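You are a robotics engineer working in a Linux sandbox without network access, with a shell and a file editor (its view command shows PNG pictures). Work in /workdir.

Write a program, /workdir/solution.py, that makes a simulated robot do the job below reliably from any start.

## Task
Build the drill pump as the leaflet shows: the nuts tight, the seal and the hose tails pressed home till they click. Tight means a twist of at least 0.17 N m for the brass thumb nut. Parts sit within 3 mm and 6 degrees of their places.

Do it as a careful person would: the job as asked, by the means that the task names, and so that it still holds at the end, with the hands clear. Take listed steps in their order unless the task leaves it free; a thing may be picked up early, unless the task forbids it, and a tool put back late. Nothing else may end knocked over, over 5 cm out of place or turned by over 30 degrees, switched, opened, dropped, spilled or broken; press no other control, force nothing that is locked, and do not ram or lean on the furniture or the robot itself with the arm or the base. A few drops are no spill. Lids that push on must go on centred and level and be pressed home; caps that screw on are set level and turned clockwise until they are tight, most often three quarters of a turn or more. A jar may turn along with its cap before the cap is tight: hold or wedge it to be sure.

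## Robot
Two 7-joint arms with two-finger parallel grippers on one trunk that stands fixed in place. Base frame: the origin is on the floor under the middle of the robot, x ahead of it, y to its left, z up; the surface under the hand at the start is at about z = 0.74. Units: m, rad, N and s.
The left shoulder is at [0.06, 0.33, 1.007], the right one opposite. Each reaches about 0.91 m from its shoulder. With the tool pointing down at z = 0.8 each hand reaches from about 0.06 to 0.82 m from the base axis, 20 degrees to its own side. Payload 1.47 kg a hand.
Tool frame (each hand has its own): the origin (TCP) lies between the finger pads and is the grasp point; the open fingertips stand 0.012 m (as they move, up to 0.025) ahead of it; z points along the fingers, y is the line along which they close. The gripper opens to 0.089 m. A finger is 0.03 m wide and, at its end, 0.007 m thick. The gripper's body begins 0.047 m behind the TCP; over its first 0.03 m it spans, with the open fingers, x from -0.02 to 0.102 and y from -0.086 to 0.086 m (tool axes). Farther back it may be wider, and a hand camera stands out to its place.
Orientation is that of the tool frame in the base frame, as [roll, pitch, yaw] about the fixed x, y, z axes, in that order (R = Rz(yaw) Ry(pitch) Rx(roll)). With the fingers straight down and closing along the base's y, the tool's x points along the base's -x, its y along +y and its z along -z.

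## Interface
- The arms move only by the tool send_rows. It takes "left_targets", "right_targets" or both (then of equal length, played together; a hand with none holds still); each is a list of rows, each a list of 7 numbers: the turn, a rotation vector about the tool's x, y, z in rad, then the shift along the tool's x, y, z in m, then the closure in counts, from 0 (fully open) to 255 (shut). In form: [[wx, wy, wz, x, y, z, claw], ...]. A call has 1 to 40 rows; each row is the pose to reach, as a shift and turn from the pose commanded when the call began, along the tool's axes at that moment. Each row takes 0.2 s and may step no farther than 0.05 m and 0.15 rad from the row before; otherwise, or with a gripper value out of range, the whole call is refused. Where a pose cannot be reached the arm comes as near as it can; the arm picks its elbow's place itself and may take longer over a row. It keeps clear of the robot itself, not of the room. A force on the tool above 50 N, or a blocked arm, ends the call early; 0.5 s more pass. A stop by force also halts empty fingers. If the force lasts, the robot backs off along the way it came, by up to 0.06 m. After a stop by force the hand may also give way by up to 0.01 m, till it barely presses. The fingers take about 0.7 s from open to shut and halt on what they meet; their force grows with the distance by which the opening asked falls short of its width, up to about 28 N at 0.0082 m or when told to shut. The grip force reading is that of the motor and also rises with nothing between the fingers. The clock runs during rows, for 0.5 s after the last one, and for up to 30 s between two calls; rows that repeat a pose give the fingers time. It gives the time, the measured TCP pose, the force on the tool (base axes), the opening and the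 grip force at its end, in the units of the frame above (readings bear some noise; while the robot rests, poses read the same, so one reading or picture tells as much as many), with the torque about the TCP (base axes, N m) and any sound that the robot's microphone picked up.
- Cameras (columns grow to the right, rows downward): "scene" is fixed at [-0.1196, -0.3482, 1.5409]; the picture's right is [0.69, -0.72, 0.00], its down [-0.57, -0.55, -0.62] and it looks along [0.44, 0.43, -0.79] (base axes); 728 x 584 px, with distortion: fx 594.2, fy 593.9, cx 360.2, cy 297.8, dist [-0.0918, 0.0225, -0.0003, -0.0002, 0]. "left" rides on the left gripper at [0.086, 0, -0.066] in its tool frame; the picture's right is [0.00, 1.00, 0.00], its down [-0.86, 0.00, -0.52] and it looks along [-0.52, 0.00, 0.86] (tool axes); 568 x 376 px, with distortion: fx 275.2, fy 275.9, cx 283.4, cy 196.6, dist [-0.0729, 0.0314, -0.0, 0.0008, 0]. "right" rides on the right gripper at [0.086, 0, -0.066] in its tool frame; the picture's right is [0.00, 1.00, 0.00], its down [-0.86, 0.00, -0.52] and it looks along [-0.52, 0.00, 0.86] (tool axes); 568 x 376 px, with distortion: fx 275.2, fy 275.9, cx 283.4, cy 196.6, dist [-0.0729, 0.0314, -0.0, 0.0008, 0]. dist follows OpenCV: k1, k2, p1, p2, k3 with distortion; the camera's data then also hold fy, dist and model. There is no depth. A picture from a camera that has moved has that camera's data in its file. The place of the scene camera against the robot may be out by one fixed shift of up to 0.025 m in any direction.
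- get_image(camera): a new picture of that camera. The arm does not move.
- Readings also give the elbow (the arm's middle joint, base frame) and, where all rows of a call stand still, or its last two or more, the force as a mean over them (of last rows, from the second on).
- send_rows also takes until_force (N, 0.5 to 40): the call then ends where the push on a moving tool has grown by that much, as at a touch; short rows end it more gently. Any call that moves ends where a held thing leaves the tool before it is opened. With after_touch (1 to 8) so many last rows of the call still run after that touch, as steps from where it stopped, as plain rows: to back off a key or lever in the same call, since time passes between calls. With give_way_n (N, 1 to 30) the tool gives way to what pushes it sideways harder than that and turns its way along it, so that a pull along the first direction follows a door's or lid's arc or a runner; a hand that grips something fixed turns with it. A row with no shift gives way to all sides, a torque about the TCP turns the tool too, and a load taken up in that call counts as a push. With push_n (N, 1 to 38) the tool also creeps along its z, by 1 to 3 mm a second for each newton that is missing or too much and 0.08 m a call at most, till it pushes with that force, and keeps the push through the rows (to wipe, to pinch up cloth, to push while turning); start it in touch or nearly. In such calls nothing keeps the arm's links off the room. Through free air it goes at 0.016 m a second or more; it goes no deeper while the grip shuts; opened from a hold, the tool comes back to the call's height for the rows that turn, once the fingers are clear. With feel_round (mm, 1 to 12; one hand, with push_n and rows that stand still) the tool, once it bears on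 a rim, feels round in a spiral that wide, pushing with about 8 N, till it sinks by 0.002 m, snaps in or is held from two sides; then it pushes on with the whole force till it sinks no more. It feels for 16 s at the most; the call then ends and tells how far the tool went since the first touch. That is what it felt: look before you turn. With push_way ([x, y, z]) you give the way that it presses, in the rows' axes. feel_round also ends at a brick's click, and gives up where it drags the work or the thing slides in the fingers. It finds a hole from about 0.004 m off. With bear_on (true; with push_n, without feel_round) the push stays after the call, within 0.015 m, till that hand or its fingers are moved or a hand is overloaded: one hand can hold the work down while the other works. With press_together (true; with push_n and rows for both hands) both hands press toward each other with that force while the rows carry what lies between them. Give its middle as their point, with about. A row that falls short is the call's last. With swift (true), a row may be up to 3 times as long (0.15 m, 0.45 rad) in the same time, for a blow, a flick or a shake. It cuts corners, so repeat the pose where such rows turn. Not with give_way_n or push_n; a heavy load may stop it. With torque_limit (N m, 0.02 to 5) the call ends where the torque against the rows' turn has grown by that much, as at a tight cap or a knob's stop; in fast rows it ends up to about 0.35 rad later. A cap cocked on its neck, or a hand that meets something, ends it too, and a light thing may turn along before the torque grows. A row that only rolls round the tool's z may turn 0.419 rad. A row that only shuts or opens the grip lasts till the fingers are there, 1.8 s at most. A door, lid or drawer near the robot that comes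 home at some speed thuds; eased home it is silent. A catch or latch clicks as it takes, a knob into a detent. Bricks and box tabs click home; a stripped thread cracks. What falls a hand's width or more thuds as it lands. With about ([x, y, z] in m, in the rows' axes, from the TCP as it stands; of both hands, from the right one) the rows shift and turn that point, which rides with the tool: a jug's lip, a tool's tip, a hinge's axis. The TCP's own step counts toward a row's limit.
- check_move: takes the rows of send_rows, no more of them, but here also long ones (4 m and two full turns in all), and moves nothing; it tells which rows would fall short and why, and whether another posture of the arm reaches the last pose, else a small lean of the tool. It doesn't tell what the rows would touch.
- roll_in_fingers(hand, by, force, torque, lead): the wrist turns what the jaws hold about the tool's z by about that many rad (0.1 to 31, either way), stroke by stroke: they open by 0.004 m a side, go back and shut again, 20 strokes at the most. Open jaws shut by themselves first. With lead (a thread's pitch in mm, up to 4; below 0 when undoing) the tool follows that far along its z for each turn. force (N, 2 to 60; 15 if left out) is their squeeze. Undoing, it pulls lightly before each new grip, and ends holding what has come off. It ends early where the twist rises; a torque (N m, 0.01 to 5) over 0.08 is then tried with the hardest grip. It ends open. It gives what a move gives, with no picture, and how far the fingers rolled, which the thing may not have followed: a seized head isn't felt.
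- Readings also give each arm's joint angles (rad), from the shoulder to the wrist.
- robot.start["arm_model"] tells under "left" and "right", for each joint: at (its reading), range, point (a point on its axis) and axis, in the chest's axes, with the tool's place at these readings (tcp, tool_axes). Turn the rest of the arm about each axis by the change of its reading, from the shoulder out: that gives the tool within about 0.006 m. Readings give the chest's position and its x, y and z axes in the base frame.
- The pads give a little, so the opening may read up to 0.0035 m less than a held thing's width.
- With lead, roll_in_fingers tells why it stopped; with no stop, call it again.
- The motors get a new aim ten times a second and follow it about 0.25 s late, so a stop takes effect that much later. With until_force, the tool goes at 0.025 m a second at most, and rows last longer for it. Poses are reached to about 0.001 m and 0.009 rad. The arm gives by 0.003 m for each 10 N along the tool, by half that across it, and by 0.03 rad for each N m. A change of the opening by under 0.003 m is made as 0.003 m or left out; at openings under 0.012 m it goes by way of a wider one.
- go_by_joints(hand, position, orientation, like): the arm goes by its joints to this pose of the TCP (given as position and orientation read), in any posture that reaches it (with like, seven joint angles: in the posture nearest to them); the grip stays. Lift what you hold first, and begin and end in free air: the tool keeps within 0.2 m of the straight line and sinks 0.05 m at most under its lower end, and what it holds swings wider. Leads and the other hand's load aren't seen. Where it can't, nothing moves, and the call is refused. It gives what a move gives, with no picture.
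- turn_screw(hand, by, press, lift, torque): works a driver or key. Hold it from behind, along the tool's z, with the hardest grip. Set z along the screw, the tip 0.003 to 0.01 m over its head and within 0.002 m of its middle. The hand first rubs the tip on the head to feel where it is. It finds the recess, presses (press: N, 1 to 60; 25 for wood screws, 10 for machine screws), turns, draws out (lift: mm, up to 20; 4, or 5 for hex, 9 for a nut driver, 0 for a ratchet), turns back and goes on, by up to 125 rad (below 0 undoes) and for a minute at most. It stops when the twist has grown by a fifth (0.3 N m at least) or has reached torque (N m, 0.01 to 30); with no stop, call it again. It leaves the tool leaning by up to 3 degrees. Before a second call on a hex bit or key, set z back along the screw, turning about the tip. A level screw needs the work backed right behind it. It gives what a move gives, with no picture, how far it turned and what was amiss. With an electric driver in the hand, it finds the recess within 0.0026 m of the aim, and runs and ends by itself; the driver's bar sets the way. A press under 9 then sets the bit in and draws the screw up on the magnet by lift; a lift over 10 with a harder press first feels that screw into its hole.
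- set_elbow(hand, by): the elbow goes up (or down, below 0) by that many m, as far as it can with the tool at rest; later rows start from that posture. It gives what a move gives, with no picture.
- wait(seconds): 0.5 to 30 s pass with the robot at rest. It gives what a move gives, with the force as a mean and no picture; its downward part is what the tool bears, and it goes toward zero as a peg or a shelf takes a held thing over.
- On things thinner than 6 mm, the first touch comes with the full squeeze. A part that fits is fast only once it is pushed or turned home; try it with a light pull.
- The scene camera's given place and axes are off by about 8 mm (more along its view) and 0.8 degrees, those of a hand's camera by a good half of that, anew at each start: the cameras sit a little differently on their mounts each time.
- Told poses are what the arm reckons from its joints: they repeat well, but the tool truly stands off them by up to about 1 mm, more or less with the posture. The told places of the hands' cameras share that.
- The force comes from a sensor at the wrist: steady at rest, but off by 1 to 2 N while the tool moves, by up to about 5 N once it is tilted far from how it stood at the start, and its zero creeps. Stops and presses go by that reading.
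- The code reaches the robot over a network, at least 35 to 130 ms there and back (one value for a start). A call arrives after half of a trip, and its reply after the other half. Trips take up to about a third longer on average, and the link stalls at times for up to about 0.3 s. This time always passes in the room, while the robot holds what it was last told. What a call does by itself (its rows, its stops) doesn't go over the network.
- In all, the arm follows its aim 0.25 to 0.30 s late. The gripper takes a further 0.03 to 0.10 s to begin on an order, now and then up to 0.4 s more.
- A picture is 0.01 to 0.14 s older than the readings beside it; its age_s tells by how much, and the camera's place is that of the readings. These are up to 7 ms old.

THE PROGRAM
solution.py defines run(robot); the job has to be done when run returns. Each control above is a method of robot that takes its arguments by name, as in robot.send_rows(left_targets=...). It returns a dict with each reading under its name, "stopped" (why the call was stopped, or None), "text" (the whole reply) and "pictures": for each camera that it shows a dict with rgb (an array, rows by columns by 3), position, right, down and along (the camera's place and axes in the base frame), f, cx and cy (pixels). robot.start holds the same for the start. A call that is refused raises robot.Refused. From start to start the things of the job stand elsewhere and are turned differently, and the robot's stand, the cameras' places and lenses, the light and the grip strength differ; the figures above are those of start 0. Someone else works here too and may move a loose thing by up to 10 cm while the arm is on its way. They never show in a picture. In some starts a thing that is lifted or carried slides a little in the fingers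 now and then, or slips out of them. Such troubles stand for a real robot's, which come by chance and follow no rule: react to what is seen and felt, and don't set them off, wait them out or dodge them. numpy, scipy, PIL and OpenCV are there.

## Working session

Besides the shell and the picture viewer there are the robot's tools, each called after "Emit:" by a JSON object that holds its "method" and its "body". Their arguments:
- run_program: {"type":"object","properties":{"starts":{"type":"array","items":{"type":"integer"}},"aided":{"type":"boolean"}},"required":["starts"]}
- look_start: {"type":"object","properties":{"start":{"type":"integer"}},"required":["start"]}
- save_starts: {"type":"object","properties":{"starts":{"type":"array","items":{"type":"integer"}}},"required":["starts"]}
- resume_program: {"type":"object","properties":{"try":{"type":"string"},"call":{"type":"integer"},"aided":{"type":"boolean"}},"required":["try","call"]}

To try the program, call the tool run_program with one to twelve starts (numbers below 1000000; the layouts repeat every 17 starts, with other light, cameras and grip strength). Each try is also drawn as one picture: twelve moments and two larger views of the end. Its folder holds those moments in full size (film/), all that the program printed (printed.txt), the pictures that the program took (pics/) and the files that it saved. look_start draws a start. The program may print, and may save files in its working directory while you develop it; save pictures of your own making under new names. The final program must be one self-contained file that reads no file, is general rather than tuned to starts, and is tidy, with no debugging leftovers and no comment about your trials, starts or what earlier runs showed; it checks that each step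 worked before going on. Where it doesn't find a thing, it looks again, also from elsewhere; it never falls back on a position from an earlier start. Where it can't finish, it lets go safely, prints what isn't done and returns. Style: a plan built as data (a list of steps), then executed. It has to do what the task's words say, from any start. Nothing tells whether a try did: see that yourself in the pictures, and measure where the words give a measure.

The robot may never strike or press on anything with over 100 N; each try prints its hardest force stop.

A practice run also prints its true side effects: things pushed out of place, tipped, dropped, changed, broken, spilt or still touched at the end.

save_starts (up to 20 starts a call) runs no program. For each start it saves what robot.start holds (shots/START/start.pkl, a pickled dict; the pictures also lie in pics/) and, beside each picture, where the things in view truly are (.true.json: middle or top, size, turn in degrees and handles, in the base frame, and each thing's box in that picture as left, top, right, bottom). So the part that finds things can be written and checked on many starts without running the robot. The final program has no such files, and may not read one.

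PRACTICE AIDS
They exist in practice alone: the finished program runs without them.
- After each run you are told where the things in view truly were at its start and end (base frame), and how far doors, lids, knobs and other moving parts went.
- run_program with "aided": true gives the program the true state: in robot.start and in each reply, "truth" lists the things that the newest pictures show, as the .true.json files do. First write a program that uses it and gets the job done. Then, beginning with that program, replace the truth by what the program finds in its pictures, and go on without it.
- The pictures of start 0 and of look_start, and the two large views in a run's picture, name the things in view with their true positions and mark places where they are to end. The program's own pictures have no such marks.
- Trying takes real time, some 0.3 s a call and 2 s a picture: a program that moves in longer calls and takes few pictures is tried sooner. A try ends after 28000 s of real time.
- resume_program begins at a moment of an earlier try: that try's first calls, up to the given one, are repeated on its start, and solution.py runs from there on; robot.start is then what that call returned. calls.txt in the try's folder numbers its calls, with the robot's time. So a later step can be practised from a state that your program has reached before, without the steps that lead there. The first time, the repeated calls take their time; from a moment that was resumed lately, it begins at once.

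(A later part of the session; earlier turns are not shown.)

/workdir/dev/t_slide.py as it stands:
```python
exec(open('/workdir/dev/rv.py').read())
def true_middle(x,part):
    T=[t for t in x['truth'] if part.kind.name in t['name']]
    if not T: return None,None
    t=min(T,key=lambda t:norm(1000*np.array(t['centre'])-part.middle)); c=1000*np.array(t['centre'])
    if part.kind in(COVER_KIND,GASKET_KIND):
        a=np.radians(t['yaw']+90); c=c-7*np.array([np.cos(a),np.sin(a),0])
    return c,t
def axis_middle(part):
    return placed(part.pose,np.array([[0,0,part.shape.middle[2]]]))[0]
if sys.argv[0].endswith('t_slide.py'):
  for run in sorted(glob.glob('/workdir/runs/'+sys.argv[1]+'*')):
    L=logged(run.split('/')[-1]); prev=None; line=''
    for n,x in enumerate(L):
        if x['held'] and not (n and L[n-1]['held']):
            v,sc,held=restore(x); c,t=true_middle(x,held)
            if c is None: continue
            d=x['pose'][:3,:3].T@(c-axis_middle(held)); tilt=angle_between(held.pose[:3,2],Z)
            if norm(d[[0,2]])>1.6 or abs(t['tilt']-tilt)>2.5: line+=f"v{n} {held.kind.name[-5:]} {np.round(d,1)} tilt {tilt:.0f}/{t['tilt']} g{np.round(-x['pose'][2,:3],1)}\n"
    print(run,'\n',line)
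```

```bash
cd /workdir && cat src/50_scene* src/60_planner*
```

```text
# ---------------------------------------------------------------- the scene

SURE, PLAUSIBLE = 0.55, 0.35        # merits of a fit


class Relief:
    """The height of whatever stands on the table, seen from straight above."""

    CORNER, SIZE = np.array([-200, -900]), np.array([1300, 1800])

    def __init__(self, things, table):
        self.hulls = sorted((placed(thing.pose, hull) for thing in things for hull in thing.shape.hulls),
                            key=lambda hull: hull[:, 2].max())
        self.table, self.maps = table, {}

    def heights(self, points, margin):
        """The greatest height within the margin of each point."""
        if margin not in self.maps:
            self.maps[margin] = np.full(self.SIZE[::-1], self.table, np.float32)
            for hull in self.hulls:
                outline = cv2.convexHull(np.rint(hull[:, :2] - self.CORNER).astype(np.int32))
                cv2.fillConvexPoly(self.maps[margin], outline, hull[:, 2].max())
                cv2.polylines(self.maps[margin], [outline], True, hull[:, 2].max(), max(1, 2 * margin))
        cells = np.clip(points[..., :2] - self.CORNER + 0.5, 0, self.SIZE - 1).astype(int)
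        return self.maps[margin][cells[..., 1], cells[..., 0]]

    def lack(self, poses, points, margin):
        """How far each pose has to rise for its points to be over everything within the margin."""
        points = placed(poses, points)
        return (self.heights(points, margin) - points[..., 2]).max(-1)


def upright(thing, pose):
    """The pose without its tilt; the thing's middle stays."""
    return about(Thing(thing.shape, pose).middle, frame(rotation_by(swing(pose[:3, 2], Z)))) @ pose


def volume(middle, x_span, y_span, heights, step):
    """A grid of points about a middle: heights, rows, columns."""
    axes = heights, np.arange(-y_span, y_span + 1, step), np.arange(-x_span, x_span + 1, step)
    return middle + np.stack(np.meshgrid(*axes, indexing="ij")[::-1], -1)


class Scene:
    """Where the board, the pump body and the parts are thought to be."""

    def __init__(self, arms):
        self.arms = arms
        self.shoulders = [Thing(SHOULDER, shift(*arm.chain.shoulder)) for arm in arms]
        self.board = self.body = self.surroundings = None
        self.loose, self.fitted = [], []

    @property
    def level(self):
        return self.board.pose[2, 3]

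    def things(self, but=None):
        things = [self.board, self.body, self.surroundings] + self.loose + self.fitted
        return [thing for thing in things if thing is not but]

    def relief(self, but=None):
        return Relief(self.things(but) + self.shoulders, self.level + TABLE)

    def showing(self, views, thing):
        """The nearest few views that have a thing in sight."""
        points = placed(thing.pose, thing.shape.corners[::5])
        views = [view for view in views if view.shows(points, self.things(but=thing)).mean() > 0.3]
        return sorted(views, key=lambda view: norm(view.pose[:3, 3] - thing.middle))[:4]

    def find_body(self, views, level):
        """Searches the table for the pump body; gives its pose or None."""
        grid = volume((500, 0, level), 300, 350, [20], 5)
        for x, y, _ in islice(likely_places(BODY_KIND, views, [], grid), 8):
            poses = [shift(x, y, level) @ pose for pose in BODY_KIND.lies]
            pose, merit = search(BODY_KIND, views[:3], self.fitted, poses, lattice(36, 3), slack(10, 10, 1, 10))
            if merit > 0.45:
                return upright(Thing(BODY, pose), shift(z=level - pose[2, 3]) @ pose)
        return None

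    def set_up(self, body_pose):
        """Starts from the body and the board that it stands on."""
        self.body, self.board = Part(BODY_KIND, body_pose), Thing(BOARD, body_pose @ shift(-35))
        self.surroundings = Thing(SURROUNDINGS, self.board.pose)

    def calibrate(self, views):
        """Fits the body, the board and the cameras' mounts together; tells whether that worked."""
        pair = [self.body, self.board]
        fit(pair, views, pair, (24, 20, 16, 12, 10, 8, 6, 4, 3, 2, 1.5, 1.5), slack(20, 5, 1, 5), cameras=self.arms)
        if min(agreement(thing, views, pair) for thing in pair) < 0.45:
            return False
        level = (self.body.pose[2, 3] + self.board.pose[2, 3]) / 2
        for thing in pair:
            thing.pose = upright(thing, shift(z=level - thing.pose[2, 3]) @ thing.pose)
        self.surroundings.pose = self.board.pose
        points = placed(self.board.pose, volume(0, 150, 270, [0], 15).reshape(-1, 3))
        for arm in self.arms:
            colours = [view.at(view.image, view.pixels(points[view.shows(points, pair)]))
                       for view in views if view.arm is arm]
            arm.white_balance = BOARD_COLOUR / np.median(np.vstack(colours), 0)
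        return True

    def fit_board(self, view):
        fit([self.board], [view], self.things(), (4, 3, 2, 1.5), slack(1, 0.01, 0.01, 0.1))

    def move_body(self, pose):
        change = pose @ inv(self.body.pose)
        for part in [self.body] + self.fitted:
            part.pose = change @ part.pose

    def settled(self, part):
        """The part's pose without the slight tilt or the slight gap to its support that a fit leaves."""
        pose = max(part.pose @ part.kind.alikes[::part.kind.folds], key=lambda pose: pose[2, 2])
        if angle_between(pose[:3, 2], Z) < 7:
            pose = upright(part, pose)
            for slot in self.board.pose @ RACK:
                if part.kind is VANE_KIND and norm(slot[:3, 3] - pose[:3, 3]) < 5:
                    return VANE_KIND.nearest_alike(slot, pose)
        gaps = self.level + np.array([TABLE, 0, RAILS]) - placed(pose, part.shape.corners)[:, 2].min()
        return shift(z=gaps[abs(gaps) < 2.5].sum()) @ pose

    def confirm(self, part, views, held=()):
        """Fits a part anew near its pose; tells whether it is still there."""
        start = self.settled(part)
        tilt = 0.1 if angle_between(start[:3, 2], Z) < 1 else 3
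        spins = [0] if part.kind.folds == ROUND and tilt < 1 else range(-9, 10, 3)
        poses = [about(part.middle, turn(Z, spin)) @ start for spin in spins]
        pose, part.merit = search(part.kind, views, self.things(but=part) + list(held), poses, lattice(7, 1),
                                  slack(3, 0.5, tilt, 3))
        if part.merit < PLAUSIBLE:
            return False
        if part is self.body:
            self.move_body(pose)
        else:
            part.pose = pose
        return True

    def fitted_at(self, kind, seat):
        return next((part for part in self.fitted
                     if part.kind is kind and norm(part.pose[:2, 3] - seat[:2, 3]) < 8), None)

    def check_seat(self, kind, seat, views):
        """Notes whether the pictures show a part down in its seat, and gives it if so."""
        self.fitted = [part for part in self.fitted if part is not self.fitted_at(kind, seat)]
        part = Part(kind, seat)
        if kind is VANE_KIND:       # down in its slot it has a grey top, and does not hide the rotor behind it
            top, behind = (placed(seat, stretch(*ends)[:, :3]) for ends in (((-6, 0, 24), (7, 0, 24)),
                                                                            ((-12.3, -3, 24), (-12.3, 3, 24))))
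            votes = [view.share(grey, top) > 0.5 and view.share(grey, behind) < 0.5 for view in views
                     if view.shows(np.vstack([top, behind]), self.things()).all()]
            is_seated = sum(votes) > len(votes) / 2
        else:
            heights = np.arange(-THREAD - 1 if kind is NUT_KIND else -2, kind.entry + 8)
            pose, merit = search(kind, self.showing(views, part) or views[:1], self.things(), [seat],
                                 lattice(0, 1, heights), slack(0.4, 2, 2, 1))
            height = pose[2, 3] - seat[2, 3]
            is_seated = merit > 0.25 and height < 2.8 and angle_between(pose[:3, 2], Z) < 5
            part.pose = shift(z=height if height < -1.5 and kind is NUT_KIND else 0) @ seat
        if is_seated:
            self.loose = [other for other in self.loose if self.is_new(other, [part])]
            self.fitted.append(part)
        return part if is_seated else None

    def missing(self, kind):
        return kind.count - sum(part.kind is kind for part in self.loose + self.fitted)

    @staticmethod
    def is_new(part, known):
        return all(norm(part.middle - other.middle) > 10 for other in known)

    def find(self, kind, views, tries):
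        """Searches the views for the parts of a kind that are not accounted for."""
        missing = self.missing(kind)
        alike = [part for part in self.loose + self.fitted if part.kind.colour is kind.colour]
        grid = placed(self.board.pose, volume((40, 0, 0), 240, 330, [8, 30, 55], 3))
        supports = Relief([self.board, self.body] + self.fitted, self.level + TABLE)
        found = []
        for seed in islice(likely_places(kind, views, alike, grid), tries if missing else 0):
            span = max(12, 0.65 * kind.shape.radius)
            heights = supports.heights(seed + lattice(span + 8, 4), 0)
            floors = np.arange(max(heights.min() - 9, supports.table), heights.max() + 2, 4)
            part = Part(kind, shift(*seed[:2], np.median(heights)))
            near = self.showing(views, part)
            if not near:
                continue
            poses = [shift(*seed[:2]) @ shift(z=floors.mean()) @ pose for pose in kind.lies]
            part.pose, part.merit = search(kind, near, self.things(), poses,
                                           lattice(span, 2, floors - floors.mean()), slack(10, 5, 15, 15))
            if kind.folds != ROUND and part.merit > 0.2:
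                poses = [part.pose @ turn(Z, spin) for spin in range(0, 360 // kind.folds, 5)]
                part.pose, part.merit = search(kind, near, self.things(), poses, lattice(2, 1), slack(5, 5, 10, 5))
            if part.merit > PLAUSIBLE and self.is_new(part, found + alike):
                found.append(part)
            if sum(part.merit > SURE for part in found) >= missing:
                break
        for part in sorted(found, key=lambda part: -part.merit)[:missing]:
            part.pose = self.settled(part)
            self.loose.append(part)

    def find_pump(self, views):
        """Brings the body's pose up to date, and sets new views right by it and the board."""
        near = self.showing(views, self.body)
        if near and not self.confirm(self.body, near):
            pose = self.find_body(near, self.level)
            if pose is not None:
                self.move_body(pose)
        for view in views:
            fit([self.body, self.board], [view], self.things(), (5, 4, 3, 2, 1.5), slack(*[1e-4] * 4),
                cameras=[view], camera_doubt=slack(0.7, 0.7, 0.1, 0.1))

    def take_stock(self, views, tries):
        """Brings the loose parts up to date."""
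        for part in list(self.loose):
            near = self.showing(views, part)
            if near and not (part.merit > SURE and self.confirm(part, near)):
                self.loose.remove(part)
        for slot in RACK:
            vane = Part(VANE_KIND, self.board.pose @ slot)
            near = self.showing(views, vane)
            if near and self.missing(VANE_KIND) and self.is_new(vane, self.loose) and self.confirm(vane, near):
                self.loose.append(vane)
        for kind in KINDS:
            self.find(kind, views, tries)


# ---------------------------------------------------------------- planning motions

Move = namedtuple("Move", "cost part arm hold grip goal is_final")      # grip: the tool in the part's frame
cost_of = attrgetter("cost")

HEADROOM, CRUISE = 15.0, 75.0       # under the hand and its load on the way: over any thing, over the table


def arm_strain(arm, poses, relief, in_passing=False):
    """How awkward each tool pose is for an arm (infinite where it cannot be had), and its postures."""
    angles, room = arm.chain.solve(poses)
    wrist = arm.chain.forward(angles)[1][:, 5:]
    room = np.minimum(room, angles[:, 3] - 0.6)         # a straight elbow or wrist is a limit too
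    if not in_passing:
        room = np.minimum(room, np.minimum(angles[:, 5], 1.8 - abs(angles[:, 4])))
    apart = norm(abs(wrist[..., :2]) - abs(arm.chain.shoulder[:2]), axis=-1).min(1)      # from either shoulder
    possible = (room > 0.03) & (apart > 165) if in_passing else (room > 0.25) & (apart > 185)
    possible &= relief.heights(wrist[:, 0], 65) < wrist[:, 0, 2] - 65
    return np.where(possible, 0.4 / np.maximum(room, 0.1) + ramp(apart, 240, 185), np.inf), angles


def hand_strain(poses, relief, narrow, wide):
    """How tight a spot each tool pose is for the hand (infinite where it cannot come down to it)."""
    ends, rest = gripper_points(narrow, wide)
    strain = np.zeros(len(poses))
    for points, margin, under, price in ((ends, 0, 1.2, np.inf), (rest, 8, 5, np.inf), (ends, 1, 1.2, 6.0),
                                         (ends, 3, 1.2, 1.5), (ends, 6, 2.5, 0.5), (rest, 18, 12, 1.0)):
        free = np.isfinite(strain)
        strain[free] += np.where(relief.lack(poses[free], points, margin) > -under, price, 0)
    return strain


def way_across(arm, relief, start, goal, points):
    """Rows that rise, cross over everything and end clear above the goal; None where there are none."""
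    way, tip = goal[:3, 3] - start[:3, 3], swing(start[:3, 2], goal[:3, 2])
    twist = rotation_vector(inv(frame(rotation_by(tip)) @ start) @ goal)[2]
    for spin in (twist, twist - 2 * np.pi * np.sign(twist)):
        count = 3 + 3 * int(max(norm(way) / arm.ROW_SHIFT, np.hypot(norm(tip), spin) / arm.ROW_TURN))
        poses = np.array([frame(rotation_by(share * tip) @ start[:3, :3] @ rotation_by(share * spin * Z),
                                start[:3, 3] + share * way) for share in np.linspace(0, 1, count + 1)])
        clear = poses[:, 2, 3] + relief.lack(poses, points, 10) + HEADROOM
        end = shift(z=max(0, clear[-1] - goal[2, 3])) @ goal
        if norm(way[:2]) > 20:
            clear = np.maximum(clear, poses[:, 2, 3] - placed(poses, points)[..., 2].min(1) + relief.table + CRUISE)
        clear = ndimage.maximum_filter1d(np.maximum(clear, poses[:, 2, 3]), 13)
        poses[:, 2, 3] = np.minimum(np.maximum.accumulate(clear), np.maximum.accumulate(clear[::-1])[::-1])
        strain, angles = arm_strain(arm, poses, relief, in_passing=True)
        if np.isfinite(strain).all() and abs(np.diff(angles, axis=0)).max() < 0.5:
            return arm.rows(start, poses[0], *poses[::3], poses[-1], end)
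    return None


class Planner:
    """Chooses the arm and the grip for a part among everything else."""

    def __init__(self, scene, part, arm_at_work, shunned):
        self.scene, self.part, self.arm_at_work, self.shunned = scene, part, arm_at_work, shunned
        self.relief = scene.relief(but=part)

    def strains(self, poses, narrow, wide):
        """For each arm, the strain of each tool pose of an array."""
        flat = poses.reshape(-1, 4, 4)
        tilt, roll = angle_between(flat[:, :3, 2], -Z), np.degrees(np.arcsin(abs(flat[:, 2, 1]).clip(0, 1)))
        common = np.where((tilt < 68) & (roll < 22), (tilt / 45) ** 2 + (roll / 10) ** 2, np.inf)
        fair = np.isfinite(common)
        common[fair] += hand_strain(flat[fair], self.relief, narrow, wide)
        fair = np.isfinite(common)
        strains = {arm: common + 0.4 * (arm is not self.arm_at_work) for arm in self.scene.arms}
        if fair.any():
            target = flat[fair, :3, 3].mean(0)
            eyes = placed(flat[fair], CAMERA[None])[:, 0] + 35 * Z
            hidden = self.scene.surroundings.hides(target - 15 * Z, eyes, 5)
            for arm, strain in strains.items():
                strain[fair] += arm_strain(arm, flat[fair], self.relief)[0] + 2 * hidden
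        for arm, pose in self.shunned:
            if arm in strains:
                alike = (norm(flat[:, :3, 3] - pose[:3, 3], axis=1) < 30) & (
                    norm(flat[:, :3, :3] - pose[:3, :3], axis=(1, 2)) < 0.55)
                strains[arm] += 3 * alike
        return {arm: strain.reshape(poses.shape[:-2]) for arm, strain in strains.items()}

    def grip_strains(self, pose):
        """The part's pose with its y level, if it is round, and the strains of all grips on it there."""
        if self.part.kind.folds == ROUND and abs(pose[2, 2]) < 0.99:
            pose = pose @ turn(Z, np.degrees(np.arctan2(pose[2, 1], pose[2, 0])))
        return pose, {hold: self.strains(pose @ grips, round(hold.width), round(hold.opening))
                      for hold, (grips, _) in self.part.kind.grips.items()}

    def cheapest(self, start, goal, is_final=False):
        """The best move between two results of grip_strains."""
        (start, picks), (goal, drops) = start, goal
        moves = []
        for (hold, (grips, costs)), arm in product(self.part.kind.grips.items(), self.scene.arms):
            pick, drop = picks[hold][arm], drops[hold][arm]
            totals = costs + pick.min(1) + drop.min(1)
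            way = totals.argmin()
            grip = inv(self.part.pose) @ start @ grips[way, pick[way].argmin()]
            end = goal @ grips[way, drop[way].argmin()] @ inv(grip)
            moves.append(Move(totals[way], self.part, arm, hold, grip, end, is_final))
        return min(moves, key=cost_of)

    def free_spots(self):
        """A few places on the board with nothing about, near the body first."""
        spots = placed(self.scene.board.pose, volume(0, 130, 255, [0], 15).reshape(-1, 3))
        crowding = sum(self.relief.heights(spots, int(self.part.shape.radius) + margin) > self.scene.level + 2
                       for margin in (10, 25, 45))
        costs = np.where(crowding < 3, crowding + norm(spots - self.scene.body.pose[:3, 3], axis=1) / 200, np.inf)
        found = []
        while len(found) < 3 and np.isfinite(costs.min()):
            found.append(spots[costs.argmin()])
            costs[norm(spots - found[-1], axis=1) < 120] = np.inf
        return found

    def rests(self):
        """Poses in which the part can be laid down on the way."""
        return [shift(*spot) @ shift(z=1) @ pose for spot in self.free_spots() for pose in self.part.kind.rests]

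    def move_into(self, seat):
        end = self.grip_strains(seat @ shift(z=self.part.kind.release))
        return self.cheapest(self.grip_strains(self.part.pose), end, is_final=True)

    def move_towards(self, seat):
        """The move to a place from which, gripped anew, the part gets to the seat in one or two more."""
        start = self.grip_strains(self.part.pose)
        end = self.grip_strains(seat @ shift(z=self.part.kind.release))
        rests = [self.grip_strains(pose) for pose in self.rests()]
        lasts = [self.cheapest(rest, end).cost for rest in rests]
        moves = []
        for rest, last in zip(rests, lasts):
            onward = min(last, 40, *(self.cheapest(rest, other).cost + more + 2 for other, more in zip(rests, lasts)))
            move = self.cheapest(start, rest)
            moves.append(move._replace(cost=move.cost + onward))
        return min(moves, key=cost_of)

    def move_aside(self):
        start = self.grip_strains(self.part.pose)
        return min((self.cheapest(start, self.grip_strains(pose)) for pose in self.rests()), key=cost_of)

    def way_down(self, move):
        """The move of a part that is already held to a free place."""
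        goals = np.vstack([rest @ self.part.kind.alikes for rest in self.rests()])
        strains = self.strains(goals @ move.grip, round(move.hold.width), round(move.hold.opening))[move.arm]
        return move._replace(cost=strains.min(), goal=goals[strains.argmin()], is_final=False)

    def stance(self, height, narrow, wide):
        """The arm, and its upright tool pose in the part's frame, with the fingertips at a height on the part."""
        poses = np.array([shift(z=height + fingertips(narrow)) @ pointing(yaw) for yaw in range(0, 360, 15)])
        arm, strain = min(self.strains(self.part.pose @ poses, narrow, wide).items(), key=lambda item: item[1].min())
        if not np.isfinite(strain.min()):
            raise Trouble(f"the {self.part.kind.name} cannot be reached from above")
        return arm, poses[strain.argmin()]


def next_move(scene, kind, seat, arm_at_work, shunned):
    """The best move of a loose part towards a seat; where all are hemmed in, one that takes a neighbour away."""
    planners = [Planner(scene, part, arm_at_work, shunned) for part in scene.loose if part.kind is kind]
    if not planners:
        raise Trouble(f"no loose {kind.name} is in sight")
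    move = min((planner.move_into(seat) for planner in planners), key=cost_of)
    if move.cost > (10 if kind.folds == ROUND else 20):
        move = min(move, *(planner.move_towards(seat) for planner in planners), key=cost_of)
    neighbours = sorted(scene.loose, key=lambda other: norm(other.middle - move.part.middle))[1:]
    for other in [other for other in neighbours if norm(other.middle - move.part.middle) < 60 + other.shape.radius]:
        if np.isinf(move.cost):
            move = Planner(scene, other, arm_at_work, shunned).move_aside()
    if np.isinf(move.cost):
        raise Trouble(f"no grip on the {kind.name} can be reached")
    return move
```

```bash
cd /workdir && cat src/70_job* && cat build.sh dev/log.py
```

```text
# ---------------------------------------------------------------- the job

Step = namedtuple("Step", "words action kind base seat", defaults=[None] * 3)       # seat: in the base's frame

BOARD_LEVEL, HIGH = 752.0, 1020.0
HOVER = 55.0                        # over a grip, for a picture
TIGHT = 0.25                        # N m

# Views, as the spot looked at (y towards the arm's own side), the distance, and the tool's yaw and lean.
OVERVIEWS = [(460, 0, 430, 180, -31), (400, 120, 400, 180, -20), (400, -120, 400, 180, -20)]
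SURVEY = [(0, 0, 280, 180, 0), (-35, 120, 310, 270, -8), (-35, 140, 300, 90, -31), (0, 0, 280, 90, 0),
          (-35, 60, 300, 15, -5)]


def viewing(target, distance, yaw, lean):
    """The tool pose from which the hand's camera looks at a target."""
    pose = pointing(yaw, lean)
    return shift(*target - pose[:3, :3] @ (CAMERA + distance * SIGHT)) @ pose


def heading(pose):
    """The yaw of a tool pose."""
    return np.degrees(np.arctan2(-pose[0, 1], pose[1, 1]))


class Job:
    """The two arms at work, one at a time; the other waits at its side."""

    def __init__(self, robot):
        self.arms = [Arm(robot, hand) for hand in ("left", "right")]
        self.scene = Scene(self.arms)
        self.arm = self.arms[1]
        self.move = None                # the move of the part in the fingers
        self.shunned = []               # arms and tool poses that did not work

    # ------------------------------------------------------------ getting about

    def points(self):
        """Points of the hand and its load, in the tool's frame."""
        width = round(self.arm.width)
        load = [placed(inv(self.move.grip), skin(self.move.part.shape.solids, 8))] if self.move else []
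        return np.vstack([*gripper_points(width, width), *load])

    def way_to(self, pose):
        rows = way_across(self.arm, self.scene.relief(), self.arm.pose, pose, self.points())
        if rows is None or not self.arm.reaches(rows):
            self.shunned.append((self.arm, pose))
            raise Trouble(f"the {self.arm.hand} arm has no way to its goal")
        return rows

    def swing(self, pose):
        """Goes by the joints to a pose high up, if need be upright first."""
        self.arm.rise(BOARD_LEVEL + 165)
        try:
            self.arm.swing_to(pose)
        except Trouble:
            self.arm.swing_to(shift(*pose[:3, 3]) @ pointing(heading(pose)))
            self.arm.go(pose)

    def over_board(self, yaw):
        return shift(*self.scene.board.pose[:2, 3] + (0, 60 * self.arm.side), HIGH) @ pointing(yaw)

    def park(self, step=None):
        if self.scene.board and self.arm.pose[2, 3] < BOARD_LEVEL + 165:
            self.arm.travel(self.way_to(self.over_board(heading(self.arm.pose))))
        self.swing(shift(120, 760 * self.arm.side, HIGH) @ pointing(-90 * self.arm.side))

    def take_over(self, arm):
        if arm is not self.arm:
            self.park()
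            self.arm = arm

    def approach(self, arm, pose, opening):
        """Brings a hand over a pose, its fingers set to an opening."""
        is_parked = arm is not self.arm
        self.take_over(arm)
        if is_parked:
            self.swing(self.over_board(heading(pose)))
        arm.set_opening(opening)
        arm.travel(self.way_to(shift(z=HOVER) @ pose))

    # ------------------------------------------------------------ looking

    def views_about(self, arm, spot, wanted):
        """Pictures with the fingers wide open; a view that the arm cannot get to is left out."""
        self.take_over(arm)
        arm.rise(BOARD_LEVEL + 165)
        arm.set_opening(WIDEST)
        views = []
        for x, y, distance, yaw, lean in wanted:
            with suppress(Trouble):
                self.swing(viewing(np.add(spot, (x, y * arm.side, 0)), distance, yaw * arm.side, lean))
                views.append(arm.look())
        return views

    def survey(self, spot):
        arms = sorted(self.arms, key=lambda arm: arm is not self.arm)
        return [view for arm in arms for view in self.views_about(arm, spot, SURVEY)]

    def get_bearings(self, step):
        scene = self.scene
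        for overview in OVERVIEWS:
            views = self.views_about(self.arms[0], (0, 0, BOARD_LEVEL), [overview])
            pose = scene.find_body(views, BOARD_LEVEL) if views else None
            if pose is not None:
                scene.set_up(pose)
                views += self.survey(pose[:3, 3])
                if scene.calibrate(views):
                    scene.find_pump(views)
                    scene.take_stock(views, 12)
                    return
        scene.board = None
        raise Trouble("the pump body is not in sight")

    def look_again(self, step, attempt):
        """Surveys the board anew, each time from somewhat elsewhere."""
        scene = self.scene
        views = self.survey(scene.board.pose[:3, 3] + (35, 0, 0) + (*polar(min(70, 35 * attempt), 135 * attempt), 0))
        scene.find_pump(views)
        if step.kind:
            scene.check_seat(step.kind, self.seat_of(step), views)
        scene.take_stock(views, 12 + 6 * attempt)

    def seat_of(self, step):
        scene = self.scene
        return next(part for part in [scene.body] + scene.fitted if part.kind is step.base).pose @ step.seat

    def find_seat(self, step, view, held=()):
        """Fits the pump, and the step's base in it, to a picture from near by; gives the seat."""
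        for part in [self.scene.body] + self.scene.fitted:
            if part.kind in (BODY_KIND, step.base) and not self.scene.confirm(part, [view], held):
                raise Trouble(f"the {part.kind.name} is not where it was")
        return self.seat_of(step)

    def check_grip(self, view):
        """Fits the held part, which can slide down and turn between the pads."""
        part, tool = self.move.part, self.arm.pose
        slide = unit((Z - tool[2, :3]) * (1, 0, 1))
        axes = tool[:3, :3] @ np.transpose([np.cross(Y, slide), Y, slide])
        pads = (0, 0, fingertips(self.arm.width) - 6)
        poses = [tool @ about(pads, turn(Y, pitch)) @ inv(self.move.grip) for pitch in range(-24, 25, 4)]
        doubt = np.r_[0.05, 0.2, 1.5, np.radians([0.3, 2, 0.3 if part.kind.folds == ROUND else 1])]
        pose, part.merit = search(part.kind, [view], [], poses, np.outer(range(-3, 13), axes[:, 2]), doubt, axes)
        if part.merit > 0.3 and part.kind is not VANE_KIND:
            self.move = self.move._replace(grip=inv(pose) @ tool)
        part.pose = tool @ inv(self.move.grip)

    # ------------------------------------------------------------ handling

    def pick(self, move):
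        arm, part, hold = move.arm, move.part, move.hold
        self.approach(arm, part.pose @ move.grip, hold.opening)
        view = arm.look()
        self.scene.fit_board(view)
        if not self.scene.confirm(part, [view]):
            self.scene.loose.remove(part)
            raise Trouble(f"the {part.kind.name} is not where it was")
        part.pose = self.scene.settled(part)
        pose = part.pose @ move.grip
        ends, _ = gripper_points(round(hold.width), round(hold.opening))
        pose = shift(z=np.clip(self.scene.relief(but=part).lack(pose, ends, 0) + 1, 0, 2)) @ pose
        arm.go_over(pose)
        if arm.feel(shift(z=3) @ pose, 5):
            arm.feel(shift(z=-hold.dip) @ pose, 3, stride=1.5)
        if arm.pose[2, 3] - pose[2, 3] > 1.5:
            self.shunned.append((arm, pose))
            raise Trouble(f"the fingers met something beside the {part.kind.name}")
        arm.set_opening(0)
        if abs(arm.width - hold.width) > 2.5:
            self.shunned.append((arm, pose))
            raise Trouble(f"the fingers did not get the {part.kind.name}")
        self.scene.loose.remove(part)
        self.move = move._replace(grip=inv(part.pose) @ arm.pose)
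        arm.travel(arm.rows(arm.pose, shift(z=30) @ arm.pose, stride=8))

    def carry(self):
        """Takes the held part to a place over its goal."""
        self.arm.travel(self.way_to(shift(z=20) @ self.move.goal @ self.move.grip))
        if abs(self.arm.width - self.move.hold.width) > 2.5:
            raise Trouble(f"the {self.move.part.kind.name} slipped")

    def let_go(self):
        """Opens the fingers and draws them up; gives the part, at its last known pose."""
        part, arm = self.move.part, self.arm
        part.pose = arm.pose @ inv(self.move.grip)
        arm.set_opening(self.move.hold.opening)
        self.move = None
        arm.rise(arm.pose[2, 3] + HOVER)
        return part

    def lay_down(self):
        self.carry()
        self.check_grip(self.arm.look())
        pose = self.move.goal @ self.move.grip
        self.arm.go_over(pose)
        self.arm.feel(shift(z=-1) @ pose, 3, stride=2.5)
        self.scene.loose.append(self.let_go())

    def insert(self, step):
        """Lowers the held part into its seat, until it can be left to sink."""
        arm, kind = self.arm, step.kind
        self.carry()
        hover = arm.pose
        for _ in range(3):
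            view = arm.look()
            self.check_grip(view)
            seat = kind.nearest_alike(self.find_seat(step, view, [self.move.part]), self.move.goal)
            pose = seat @ self.move.grip
            arm.go_over(pose)
            arm.feel(shift(z=kind.release) @ pose, 4, stride=2.5)
            if arm.pose[2, 3] - pose[2, 3] > kind.release + (kind.entry - kind.release) / 3:
                arm.feel_round()
            if arm.pose[2, 3] - pose[2, 3] < kind.entry - 4:
                return
            arm.rise(hover[2, 3])
        self.shunned.append((arm, pose))
        raise Trouble(f"the {kind.name} does not go in")

    def see_seated(self, step):
        """Takes a picture of the step's seat and gives the part in it."""
        view = self.arm.look()
        held = [Part(step.kind, self.seat_of(step))]
        part = self.scene.check_seat(step.kind, self.find_seat(step, view, held), [view])
        if part is None:
            raise Trouble(f"the {step.kind.name} is not down in its seat")
        return part

    def put_in(self, step):
        """Takes a part to its seat, by way of other places where it has to be gripped anew."""
        for _ in range(6):
            if self.scene.fitted_at(step.kind, self.seat_of(step)):
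                return
            self.pick(next_move(self.scene, step.kind, self.seat_of(step), self.arm, self.shunned))
            if self.move.is_final:
                self.insert(step)
                self.let_go()
                self.see_seated(step)
            else:
                self.lay_down()
        raise Trouble(f"the {step.kind.name} cannot be brought to its seat")

    def stand_over(self, step, height, narrow, wide):
        """Brings the fingers over the part in the step's seat; gives their pose at a height on it."""
        self.put_in(step)
        part = self.scene.fitted_at(step.kind, self.seat_of(step))
        arm, stance = Planner(self.scene, part, self.arm, self.shunned).stance(height, narrow, wide)
        self.approach(arm, part.pose @ stance, wide)
        pose = self.see_seated(step).pose @ stance
        arm.go_over(pose)
        return pose

    def tighten(self, step):
        pose, arm = self.stand_over(step, 6, 24, 32), self.arm
        if not arm.feel(pose, 5):
            raise Trouble("the fingers met something beside the nut")
        is_tight = any(arm.roll(TIGHT) for _ in range(5))
        arm.rise(pose[2, 3] + HOVER)
        if not is_tight:
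            raise Trouble("the nut does not get tight")
        if self.see_seated(step).pose[2, 3] > self.seat_of(step)[2, 3] - THREAD + 2:
            raise Trouble("the nut is not down on the cover")

    def press(self, step):
        """Presses a part home with the fingertips, until it clicks."""
        opening = 17 if step.kind is SEAL_KIND else 0
        pose, arm = self.stand_over(step, step.kind.shape.corners[:, 2].max(), opening, opening), self.arm
        clicks = arm.clicks
        arm.feel(shift(z=2) @ pose, 5)
        for force in (26, 36):
            if arm.clicks == clicks:
                arm.feel(shift(z=-20) @ pose, force, stride=1)
        arm.rise(pose[2, 3] + HOVER)
        if arm.clicks == clicks:
            raise Trouble(f"the {step.kind.name} does not click")

    # ------------------------------------------------------------ steps

    def free_hand(self):
        """Puts down what is still held, and lifts the open fingers clear."""
        arm = self.arm
        if self.move and arm.width > 2:
            self.move = Planner(self.scene, self.move.part, arm, []).way_down(self.move)
            with suppress(Trouble):
                self.lay_down()
        if self.move:
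            self.let_go()
        elif arm.opening == 0 and arm.width > 2:
            arm.set_opening(arm.width + 8)
        arm.rise(BOARD_LEVEL + 165)

    def do(self, step):
        """Tries a step, with a new look round after each mishap; tells whether it got done."""
        self.shunned = []
        for attempt in range(6):
            try:
                if attempt and self.scene.board:
                    self.look_again(step, attempt - 1)
                step.action(self, step)
                return True
            except Trouble as trouble:
                print(f"{step.words}: {trouble}")
                with suppress(Trouble):
                    self.free_hand()
        return False


def make_plan():
    def put(words, kind, seat, base=BODY_KIND):
        return Step(words, Job.put_in, kind, base, seat)

    plan = [Step("find the pump body and the parts", Job.get_bearings),
            put("set the rotor into the body", ROTOR_KIND, shift(z=7))]
    plan += [put(f"slide vane {k + 1} into its slot", VANE_KIND, turn(Z, 90 * k) @ shift(radius, 0, 9), ROTOR_KIND)
             for k, radius in enumerate((19.1, 19.8, 19.8, 19.8))]
    plan += [put("lay the gasket on", GASKET_KIND, shift(z=40)), put("set the cover on", COVER_KIND, shift(z=43))]
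    for k, stud in enumerate(STUDS):
        nut = put(f"set nut {k + 1} on its stud", NUT_KIND, shift(*stud, 56))
        plan += [nut, nut._replace(words=f"tighten nut {k + 1}", action=Job.tighten)]
    seal = put("set the seal on the shaft", SEAL_KIND, shift(z=59))
    plan += [seal, seal._replace(words="press the seal home", action=Job.press)]
    for k, port in enumerate(PORTS):
        tail = put(f"set hose tail {k + 1} into its port", TAIL_KIND, shift(*port, 30))
        plan += [tail, tail._replace(words=f"press hose tail {k + 1} home", action=Job.press)]
    return plan + [Step("take the hands away", Job.park)]


def run(robot):
    job, plan = Job(robot), make_plan()
    for number, step in enumerate(plan):
        if not job.do(step):
            with suppress(Trouble):
                job.park()
            print("Not done: " + "; ".join(step.words for step in plan[number:]) + ".")
            return
    print("The pump is built.")
#!/bin/sh
# build.sh [SKIP list]: with an argument, the logging build
cd /workdir
if [ $# -eq 0 ]; then cat src/*.py > solution.py; else (cat src/*.py dev/log.py; echo "SKIP = $1") > solution.py; fi
python -c "import ast;ast.parse(open('solution.py').read())" && wc -l solution.py


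# ---- development logging
import pickle, time as _time
LOG = dict(views=[], truth=[], f=open('log.txt', 'w'), t0=_time.time())
def say(*a):
    print(*a, file=LOG['f'], flush=True)
def r1(x, n=1): return np.round(np.array(x, float), n).tolist()
def pstr(P): return f"{r1(P[:3,3])} tilt{angle_between(P[:3,2],Z):.1f} yaw{np.degrees(np.arctan2(P[1,0],P[0,0])):.1f}"
_call = Arm.call
def call(self, control, **a):
    n = LOG['n'] = LOG.get('n', 0) + 1
    try: _call(self, control, **a)
    except Trouble as x: say('   refused', x); raise
    r = self.reply; opts = ' '.join(f'{k[:5]}{v}' for k, v in a.items() if k in ('until_force', 'feel_round', 'by'))
    extra = [l for l in r['text'].split('\n') if l.split(':')[0].split(' ')[0] not in ('time_s', 'chest') and not l.startswith(('left_', 'right_', 'left joints', 'right joints', 'stops so far', 'strokes'))]
    extra = ['FORCE' if 'changed by as much' in e else e[:110] for e in extra]
    if extra or 'by' in a or VERBOSE:
        say(f"   t{r['time_s']:.0f} {self.hand[0]} {opts} at {r1(self.pose[:3,3])} w{self.width:.1f} F{r[self.hand+'_force']} j3 {r[self.hand+'_joint angles'][2]}", *extra)
VERBOSE = False
_way = way_across
def way_across(arm, relief, start, goal, points):
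    rows = _way(arm, relief, start, goal, points)
    if rows is None: say('   NOWAY', pstr(start), pstr(goal)); pickle.dump((arm.hand, relief, start, goal, points), open('noway.pkl', 'wb')) if 0 else 0
    return rows
def reaches(self, poses, _r=Arm.reaches):
    ok = _r(self, poses)
    if not ok:
        some = [poses[k] for k in np.unique(np.linspace(0, len(poses) - 1, 40).round().astype(int))]
        say('   NOREACH', len(some), pstr(poses[0]), pstr(poses[-1]), self.reply[self.hand + '_joint angles'], self.robot.check_move(**self.targets(some))['text'][:400])
    return ok
Arm.reaches = reaches
Arm.call = call
def look(self):
    r = self.robot.get_image(camera=self.hand); v = View(r['pictures'][self.hand], self)
    LOG['truth'] = r.get('truth') or []; job = LOG['job']; sc = job.scene
    LOG['views'].append(dict(hand=self.hand, picture=r['pictures'][self.hand], pose=self.pose, width=self.width, truth=LOG['truth'], tag=LOG.get('tag'), step=LOG.get('step'),
        mount=self.mount, wb=self.white_balance, body=sc.body and sc.body.pose, board=sc.board and sc.board.pose, loose=[(p.kind.name, p.pose) for p in sc.loose], fitted=[(p.kind.name, p.pose) for p in sc.fitted],
        held=job.move and (job.move.part.kind.name, job.move.grip)))
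    v.number = len(LOG['views']) - 1
    return v
Arm.look = look
def true_of(part):
    T = [t for t in LOG['truth'] if part.kind.name in t['name'] and 'centre' in t]
    if not T: return ''
    t = min(T, key=lambda t: norm(1000 * np.array(t['centre']) - part.middle))
    c = placed(part.pose, part.shape.middle[None])[0]
    return f"err{r1(c - 1000 * np.array(t['centre']))}"
_confirm = Scene.confirm
def confirm(self, part, views, held=()):
    old = part.pose; ok = _confirm(self, part, views, held)
    if len(views) == 1 and (part is not self.body or norm(part.pose[:3,3]-old[:3,3]) > 0.8) or not ok: say(f"   v{views[0].number} confirm {part.kind.name} {ok} m{part.merit:.2f} moved{r1(part.pose[:3,3]-old[:3,3])}{r1(np.degrees(rotation_vector(part.pose@inv(old))))} {true_of(part)}")
    return ok
Scene.confirm = confirm
_seat = Scene.check_seat
def check_seat(self, kind, seat, views):
    p = _seat(self, kind, seat, views)
    if p is None or len(views) > 1 or kind is NUT_KIND: say(f"   v{views[0].number} seat {kind.name} {p and round(float(p.pose[2,3]-seat[2,3]),1)} {true_of(Part(kind, seat))}")
    return p
Scene.check_seat = check_seat
_stock = Scene.take_stock
def take_stock(self, *a):
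    _stock(self, *a); say('   stock', pstr(self.body.pose), [(p.kind.name[-5:], round(float(p.merit), 2)) for p in self.loose if p.merit < 0.5], 'missing', [k.name for k in KINDS if self.missing(k)])
Scene.take_stock = take_stock
def wrap(name, before=None, after=None):
    f = getattr(Job, name)
    def g(self, *a):
        LOG['job'] = self; old = LOG.get('tag'); LOG['tag'] = name; b = before and before(self, *a)
        try: r = f(self, *a)
        except Trouble as x: say('   TROUBLE in', name, x); raise
        finally: LOG['tag'] = old
        after and after(self, b, *a); return r
    setattr(Job, name, g)
def step_note(self, step):
    LOG['step'] = step.words; say(f"== {step.words} (t{self.arm.reply['time_s']:.0f}, real {_time.time()-LOG['t0']:.0f}, v{len(LOG['views'])})")
wrap('do', step_note)
wrap('pick', lambda s, m: say(f"  pick {m.part.kind.name} {m.arm.hand} cost{m.cost:.1f} final={m.is_final} part {pstr(m.part.pose)} tooltilt {angle_between((m.part.pose@m.grip)[:3,2],-Z):.0f}>{angle_between((m.goal@m.grip)[:3,2],-Z):.0f}"))
wrap('let_go', lambda s: say(f"   let go at {pstr(s.arm.pose@inv(s.move.grip))} w{s.arm.width:.1f}"))
def grip_note(self, old, view):
    P = inv(self.move.grip); O = inv(old); mid = self.move.part.shape.middle[None]
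    say(f"   v{view.number} grip m{self.move.part.merit:.2f} slid{r1((placed(P,mid)-placed(O,mid))[0])}{r1(np.degrees(rotation_vector(P@inv(O))))} {true_of(self.move.part)}")
wrap('check_grip', lambda s, v: s.move.grip, grip_note)
for _n in ('insert', 'lay_down', 'look_again', 'put_in', 'get_bearings', 'stand_over', 'free_hand'): wrap(_n)
_run = run
def run(robot):
    global make_plan
    plan = make_plan(); make_plan = lambda: [s for s in plan if not any(w in s.words for w in SKIP)]
    try: _run(robot)
    finally: pickle.dump(LOG['views'], open('views.pkl', 'wb')); print('real', round(_time.time() - LOG['t0']))
```

```bash
cd /workdir && cat dev/t_grip.py dev/rv.py && cat dev/t_plan.py && ls runs
```

```text
exec(open('/workdir/dev/t_slide.py').read())
for run in sorted(glob.glob('/workdir/runs/'+sys.argv[1]+'*')):
    L=logged(run.split('/')[-1])
    for n,x in enumerate(L):
        if x['held'] and not (n and L[n-1]['held']) and x['held'][0]!='vane':
            v,sc,held=restore(x); c,t=true_middle(x,held)
            if c is None: continue
            job=Job.__new__(Job); job.arm=v.arm; job.move=Move(0,held,v.arm,None,x['held'][1],None,True); R=x['pose'][:3,:3].T
            d0=R@(c-axis_middle(held)); P=held.pose; job.check_grip(v); d=R@(c-axis_middle(held))
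            print(run[-2:],n,held.kind.name[-5:],'m%.2f'%held.merit,np.round(d0[[0,2]],1),'>',np.round(d[[0,2]],1),'rot',np.round(np.degrees(R@rotation_vector(held.pose@inv(P))),1),'tilt %.0f/%d'%(angle_between(held.pose[:3,2],Z),t['tilt']))
# replay of logged views
exec(open('/workdir/dev/data.py').read())
KN={k.name:k for k in KINDS}
def logged(run):
    return pickle.load(open(glob.glob(f'/workdir/runs/{run}/views.pkl')[0],'rb'))
def restore(x):
    a=FakeArm(x['hand']); a.pose,a.width,a.mount,a.white_balance=x['pose'],x['width'],x['mount'],x['wb']; a.chain=Chain(ST,x['hand'])
    v=View(x['picture'],a); sc=Scene([a])
    if x['body'] is not None:
        sc.set_up(x['body']); sc.board.pose=sc.surroundings.pose=x['board']
    sc.loose=[Part(KN[n],p) for n,p in x['loose']]; sc.fitted=[Part(KN[n],p) for n,p in x['fitted']]
    held=Part(KN[x['held'][0]],a.pose@inv(x['held'][1])) if x['held'] else None
    return v,sc,held
if __name__=='__main__' and sys.argv[0].endswith('rv.py'):
    L=logged(sys.argv[1]); ims=[]; mode=os.environ.get('M','')
    for n in sys.argv[2:]:
        x=L[int(n)]; v,sc,held=restore(x)
        th=[] if 'n' in mode else [t for t in [sc.body,held]+sc.fitted+sc.loose if t]
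        z=float(os.environ.get('Z',0))
        im=draw(v,th,zoom=z,half=int(200/z),centre=placed(x['pose'],np.array([[0,0,float(os.environ.get('D',55))]]))[0]) if z else draw(v,th)
        cv2.putText(im,n,(4,16),0,0.6,(255,255,0),2); ims.append(im)
    sheet(ims,min(len(ims),3 if z else 2))
exec(open('/workdir/dev/data.py').read())
for k in KINDS: print(k.name,[g[0].shape[:2] for g in k.grips.values()],end='; ')
print([len(p) for p in gripper_points(24,36)])
SEATS=[(ROTOR_KIND,shift(z=7))]+[(VANE_KIND,turn(Z,90*k)@shift(19.1,0,16)) for k in range(4)]+[(GASKET_KIND,shift(z=40)),(COVER_KIND,shift(z=43))]+[(NUT_KIND,shift(*a,56)) for a in STUDS]+[(SEAL_KIND,shift(z=59))]+[(TAIL_KIND,shift(*a,30)) for a in PORTS]
def desc(P): return 't%.0f/r%.0f'%(angle_between(P[:3,2],-Z),np.degrees(np.arcsin(abs(P[2,1]))))
for s in map(int,sys.argv[1:]):
    sc,V,T=scene_of(s); arm=sc.arms[0]; line=''; t0=time.time()
    for a in sc.arms: a.ROW_SHIFT,a.ROW_TURN=Arm.ROW_SHIFT,Arm.ROW_TURN; a.rows=lambda *x,a=a,**k:Arm.rows(a,*x,**k)
    for kind,seat in SEATS:
        for _ in range(3):
            try: m=next_move(sc,kind,sc.body.pose@seat,arm,[]); direct=m.is_final; part=m.part
            except Trouble as x: line+=f'[{kind.name} FAIL ] '; break
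            arm=m.arm; pts=np.vstack([*gripper_points(round(m.hold.width),round(m.hold.width)),placed(inv(m.grip),skin(part.shape.solids,8))])
            rows=way_across(arm,sc.relief(but=part),part.pose@m.grip,m.goal@m.grip,pts)
            if m.cost>9 or not direct or rows is None: line+='%s %s %.1f %s>%s%s%s; '%(part.kind.name.split()[-1],arm.hand[0],m.cost,desc(part.pose@m.grip),desc(m.goal@m.grip),'' if direct else ' REST',' NOWAY' if rows is None else '')
            if rows is None and os.environ.get('DBG'):
                print(part.kind.name,arm.hand,np.round(part.middle),np.round(m.goal[:3,3])); A=arm_strain
                def arm_strain(*a):
                    st,an=A(*a); print(np.round(a[1][0,2,3]),np.round(st[::3],1),'\n',np.round(an[::3,[4,5,6]].T,1)); return st,an
                way_across(arm,sc.relief(but=part),part.pose@m.grip,m.goal@m.grip,pts); arm_strain=A
            part.pose=m.goal
            if direct: break
        sc.loose.remove(part); sc.fitted.append(part); part.pose=sc.body.pose@seat@shift(z=-6*(kind is NUT_KIND))
    print(s%17,line,'%.0fs'%(time.time()-t0),flush=True)
002_start0
003_start0
004_start0
005_start0
006_start0
007_start0
008_start0
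009_start0
010_start0
011_start0
012_start0
013_start0
014_start0
015_start0
016_start0
017_start0
018_start0
019_start18
019_start19
019_start20
020_start21
020_start22
020_start23
020_start24
020_start25
020_start26
020_start27
021_start28
021_start29
021_start30
021_start31
021_start32
021_start33
021_start34
022_start0
022_start1
022_start2
022_start3
023_start12
024_start13
024_start4
025_start13
025_start14
025_start4
025_start5
```

```bash
cd /workdir && cat dev/t_slide.py; OMP_NUM_THREADS=1 python dev/t_grip.py 025 2>&1 | tail -50
```

```text
exec(open('/workdir/dev/rv.py').read())
def true_middle(x,part):
    T=[t for t in x['truth'] if part.kind.name in t['name']]
    if not T: return None,None
    t=min(T,key=lambda t:norm(1000*np.array(t['centre'])-part.middle)); c=1000*np.array(t['centre'])
    if part.kind in(COVER_KIND,GASKET_KIND):
        a=np.radians(t['yaw']+90); c=c-7*np.array([np.cos(a),np.sin(a),0])
    return c,t
def axis_middle(part):
    return placed(part.pose,np.array([[0,0,part.shape.middle[2]]]))[0]
if sys.argv[0].endswith('t_slide.py'):
  for run in sorted(glob.glob('/workdir/runs/'+sys.argv[1]+'*')):
    L=logged(run.split('/')[-1]); prev=None; line=''
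    for n,x in enumerate(L):
        if x['held'] and not (n and L[n-1]['held']):
            v,sc,held=restore(x); c,t=true_middle(x,held)
            if c is None: continue
            d=x['pose'][:3,:3].T@(c-axis_middle(held)); tilt=angle_between(held.pose[:3,2],Z)
            if norm(d[[0,2]])>1.6 or abs(t['tilt']-tilt)>2.5: line+=f"v{n} {held.kind.name[-5:]} {np.round(d,1)} tilt {tilt:.0f}/{t['tilt']} g{np.round(-x['pose'][2,:3],1)}\n"
    print(run,'\n',line)
13 23 rotor m0.56 [-0.4  0.9] > [ 0.9 -2. ] rot [-0.1 -2.1 -0.8] tilt 2/1
13 38 asket m0.66 [-1.2  1. ] > [-1.5  1.8] rot [0.1 0.6 0.3] tilt 0/0
13 41 cover m0.53 [-1.2  0.7] > [-1.2  0.5] rot [ 0.1 -0.  -0. ] tilt 0/0
13 44 b nut m0.50 [0.5 0.5] > [0.8 0.7] rot [-0.  -2.1  0. ] tilt 2/0
13 47 b nut m0.45 [-0.9  1. ] > [-0.9  0.3] rot [ 0.  -0.5 -0. ] tilt 1/1
13 50 b nut m0.60 [-0.1 -0.3] > [0.1 0.2] rot [ 0.  -1.8 -0. ] tilt 1/1
13 53 seal m0.38 [1.5 0.2] > [ 1.7 -0.1] rot [ 0.  -1.9 -0. ] tilt 2/0
13 58  tail m0.37 [-1.1  0.5] > [-0.9  2.7] rot [-0.  -4.2 -0. ] tilt 4/2
13 73  tail m0.45 [ 0.6 -0.2] > [ 5.3 -4.7] rot [ -0.  -19.1   0. ] tilt 19/1
13 77  tail m0.33 [-1.   0.3] > [-1. -0.] rot [-0.  -0.1 -0. ] tilt 90/92
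13 89  tail m0.35 [0.8 2. ] > [1.7 2.8] rot [-0.  -4.5 -0. ] tilt 3/1
13 135  tail m0.63 [0.7 1.2] > [ 1.3 -0.2] rot [-0.  -3.2  0. ] tilt 3/1
14 22 rotor m0.68 [ 0.2 -0.7] > [ 0.2 -0.3] rot [ 0.1 -0.9 -0.2] tilt 1/0
14 61 asket m0.47 [-0.9  0.7] > [-0.9  1. ] rot [ 0.2 -0.1 -0.2] tilt 0/0
14 75 cover m0.54 [-0.3  3.8] > [-0.2  2.4] rot [-0.1  0.2 -0.9] tilt 0/1
14 78 b nut m0.48 [ 0.7 -0.4] > [0.7 0.1] rot [ 0.  -0.5 -0. ] tilt 1/0
14 81 b nut m0.33 [ 1.5 -0.4] > [ 1.5 -0.2] rot [-0.  -0.3  0. ] tilt 0/0
14 84 b nut m0.42 [ 0.5 -0. ] > [0.6 0.8] rot [-0.  -0.1  0. ] tilt 0/0
14 87 seal m0.44 [-0.2  0.5] > [-0.6  2.2] rot [-0.   3.6 -0. ] tilt 4/0
14 92  tail m0.40 [0.3 1.6] > [-0.5  2.6] rot [ 0.   3.5 -0. ] tilt 4/4
14 104  tail m0.39 [-0.4  0.6] > [-0.1  2.7] rot [ 0.  -0.2 -0. ] tilt 0/1
14 108  tail m0.52 [0.1 0.8] > [1.1 0.2] rot [ 0. -3. -0.] tilt 3/0
t4 22 rotor m0.64 [0.7 0.6] > [ 1.3 -0.9] rot [-0.1 -1.6  0.2] tilt 2/0
t4 72 asket m0.50 [-0.9  0.7] > [-1.2  1.9] rot [ 0.1  0.6 -0.8] tilt 1/0
t4 75 cover m0.40 [0.6 0.4] > [0.  0.8] rot [ 0.3  0.2 -0.1] tilt 1/0
t4 78 b nut m0.38 [-0.6  0.7] > [-0.6  0.9] rot [-0.   0.1  0. ] tilt 0/0
t4 92 b nut m0.45 [0.6 0.1] > [0.9 1.3] rot [ 0.  -3.3 -0. ] tilt 3/0
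t4 106 b nut m0.51 [-1.   1.6] > [-1.1  2. ] rot [ 0.   2.3 -0. ] tilt 2/2
t4 109 seal m0.36 [-0.2  0.1] > [-0.1  0.3] rot [ 0.   0.2 -0. ] tilt 0/0
t4 113  tail m0.56 [-0.4  2.2] > [1.2 0.6] rot [-0.  -6.1  0. ] tilt 6/3
t5 12 rotor m0.64 [0.3 1.5] > [0.4 0.7] rot [-0.   0.7  0.4] tilt 1/0
t5 47 asket m0.67 [0.3 1. ] > [0.4 1.2] rot [-0.2 -0.1  0.7] tilt 0/0
t5 50 cover m0.37 [0.5 0.5] > [0.5 1.3] rot [-0.1  0.1  0. ] tilt 0/0
t5 63 b nut m0.38 [0.5 1. ] > [0.5 1.7] rot [ 0.   0.3 -0. ] tilt 0/0
t5 66 b nut m0.53 [0.7 0.7] > [0.8 1.2] rot [ 0.  -0.5 -0. ] tilt 1/0
t5 69 b nut m0.44 [0.3 0.9] > [0.7 1.2] rot [-0.  -1.2  0. ] tilt 1/1
t5 83 seal m0.37 [0.3 0.3] > [0.5 2. ] rot [ 0.  1. -0.] tilt 1/2
t5 87  tail m0.52 [0.2 0.8] > [1.2 0.1] rot [ 0. -3. -0.] tilt 3/2
t5 91  tail m0.52 [-0.4  1.2] > [-0.3  0.3] rot [ 0.   0.4 -0.2] tilt 91/91
t5 93  tail m0.66 [-0.3  1.4] > [0.7 0.8] rot [ 0.  -2.4 -0. ] tilt 2/2
```

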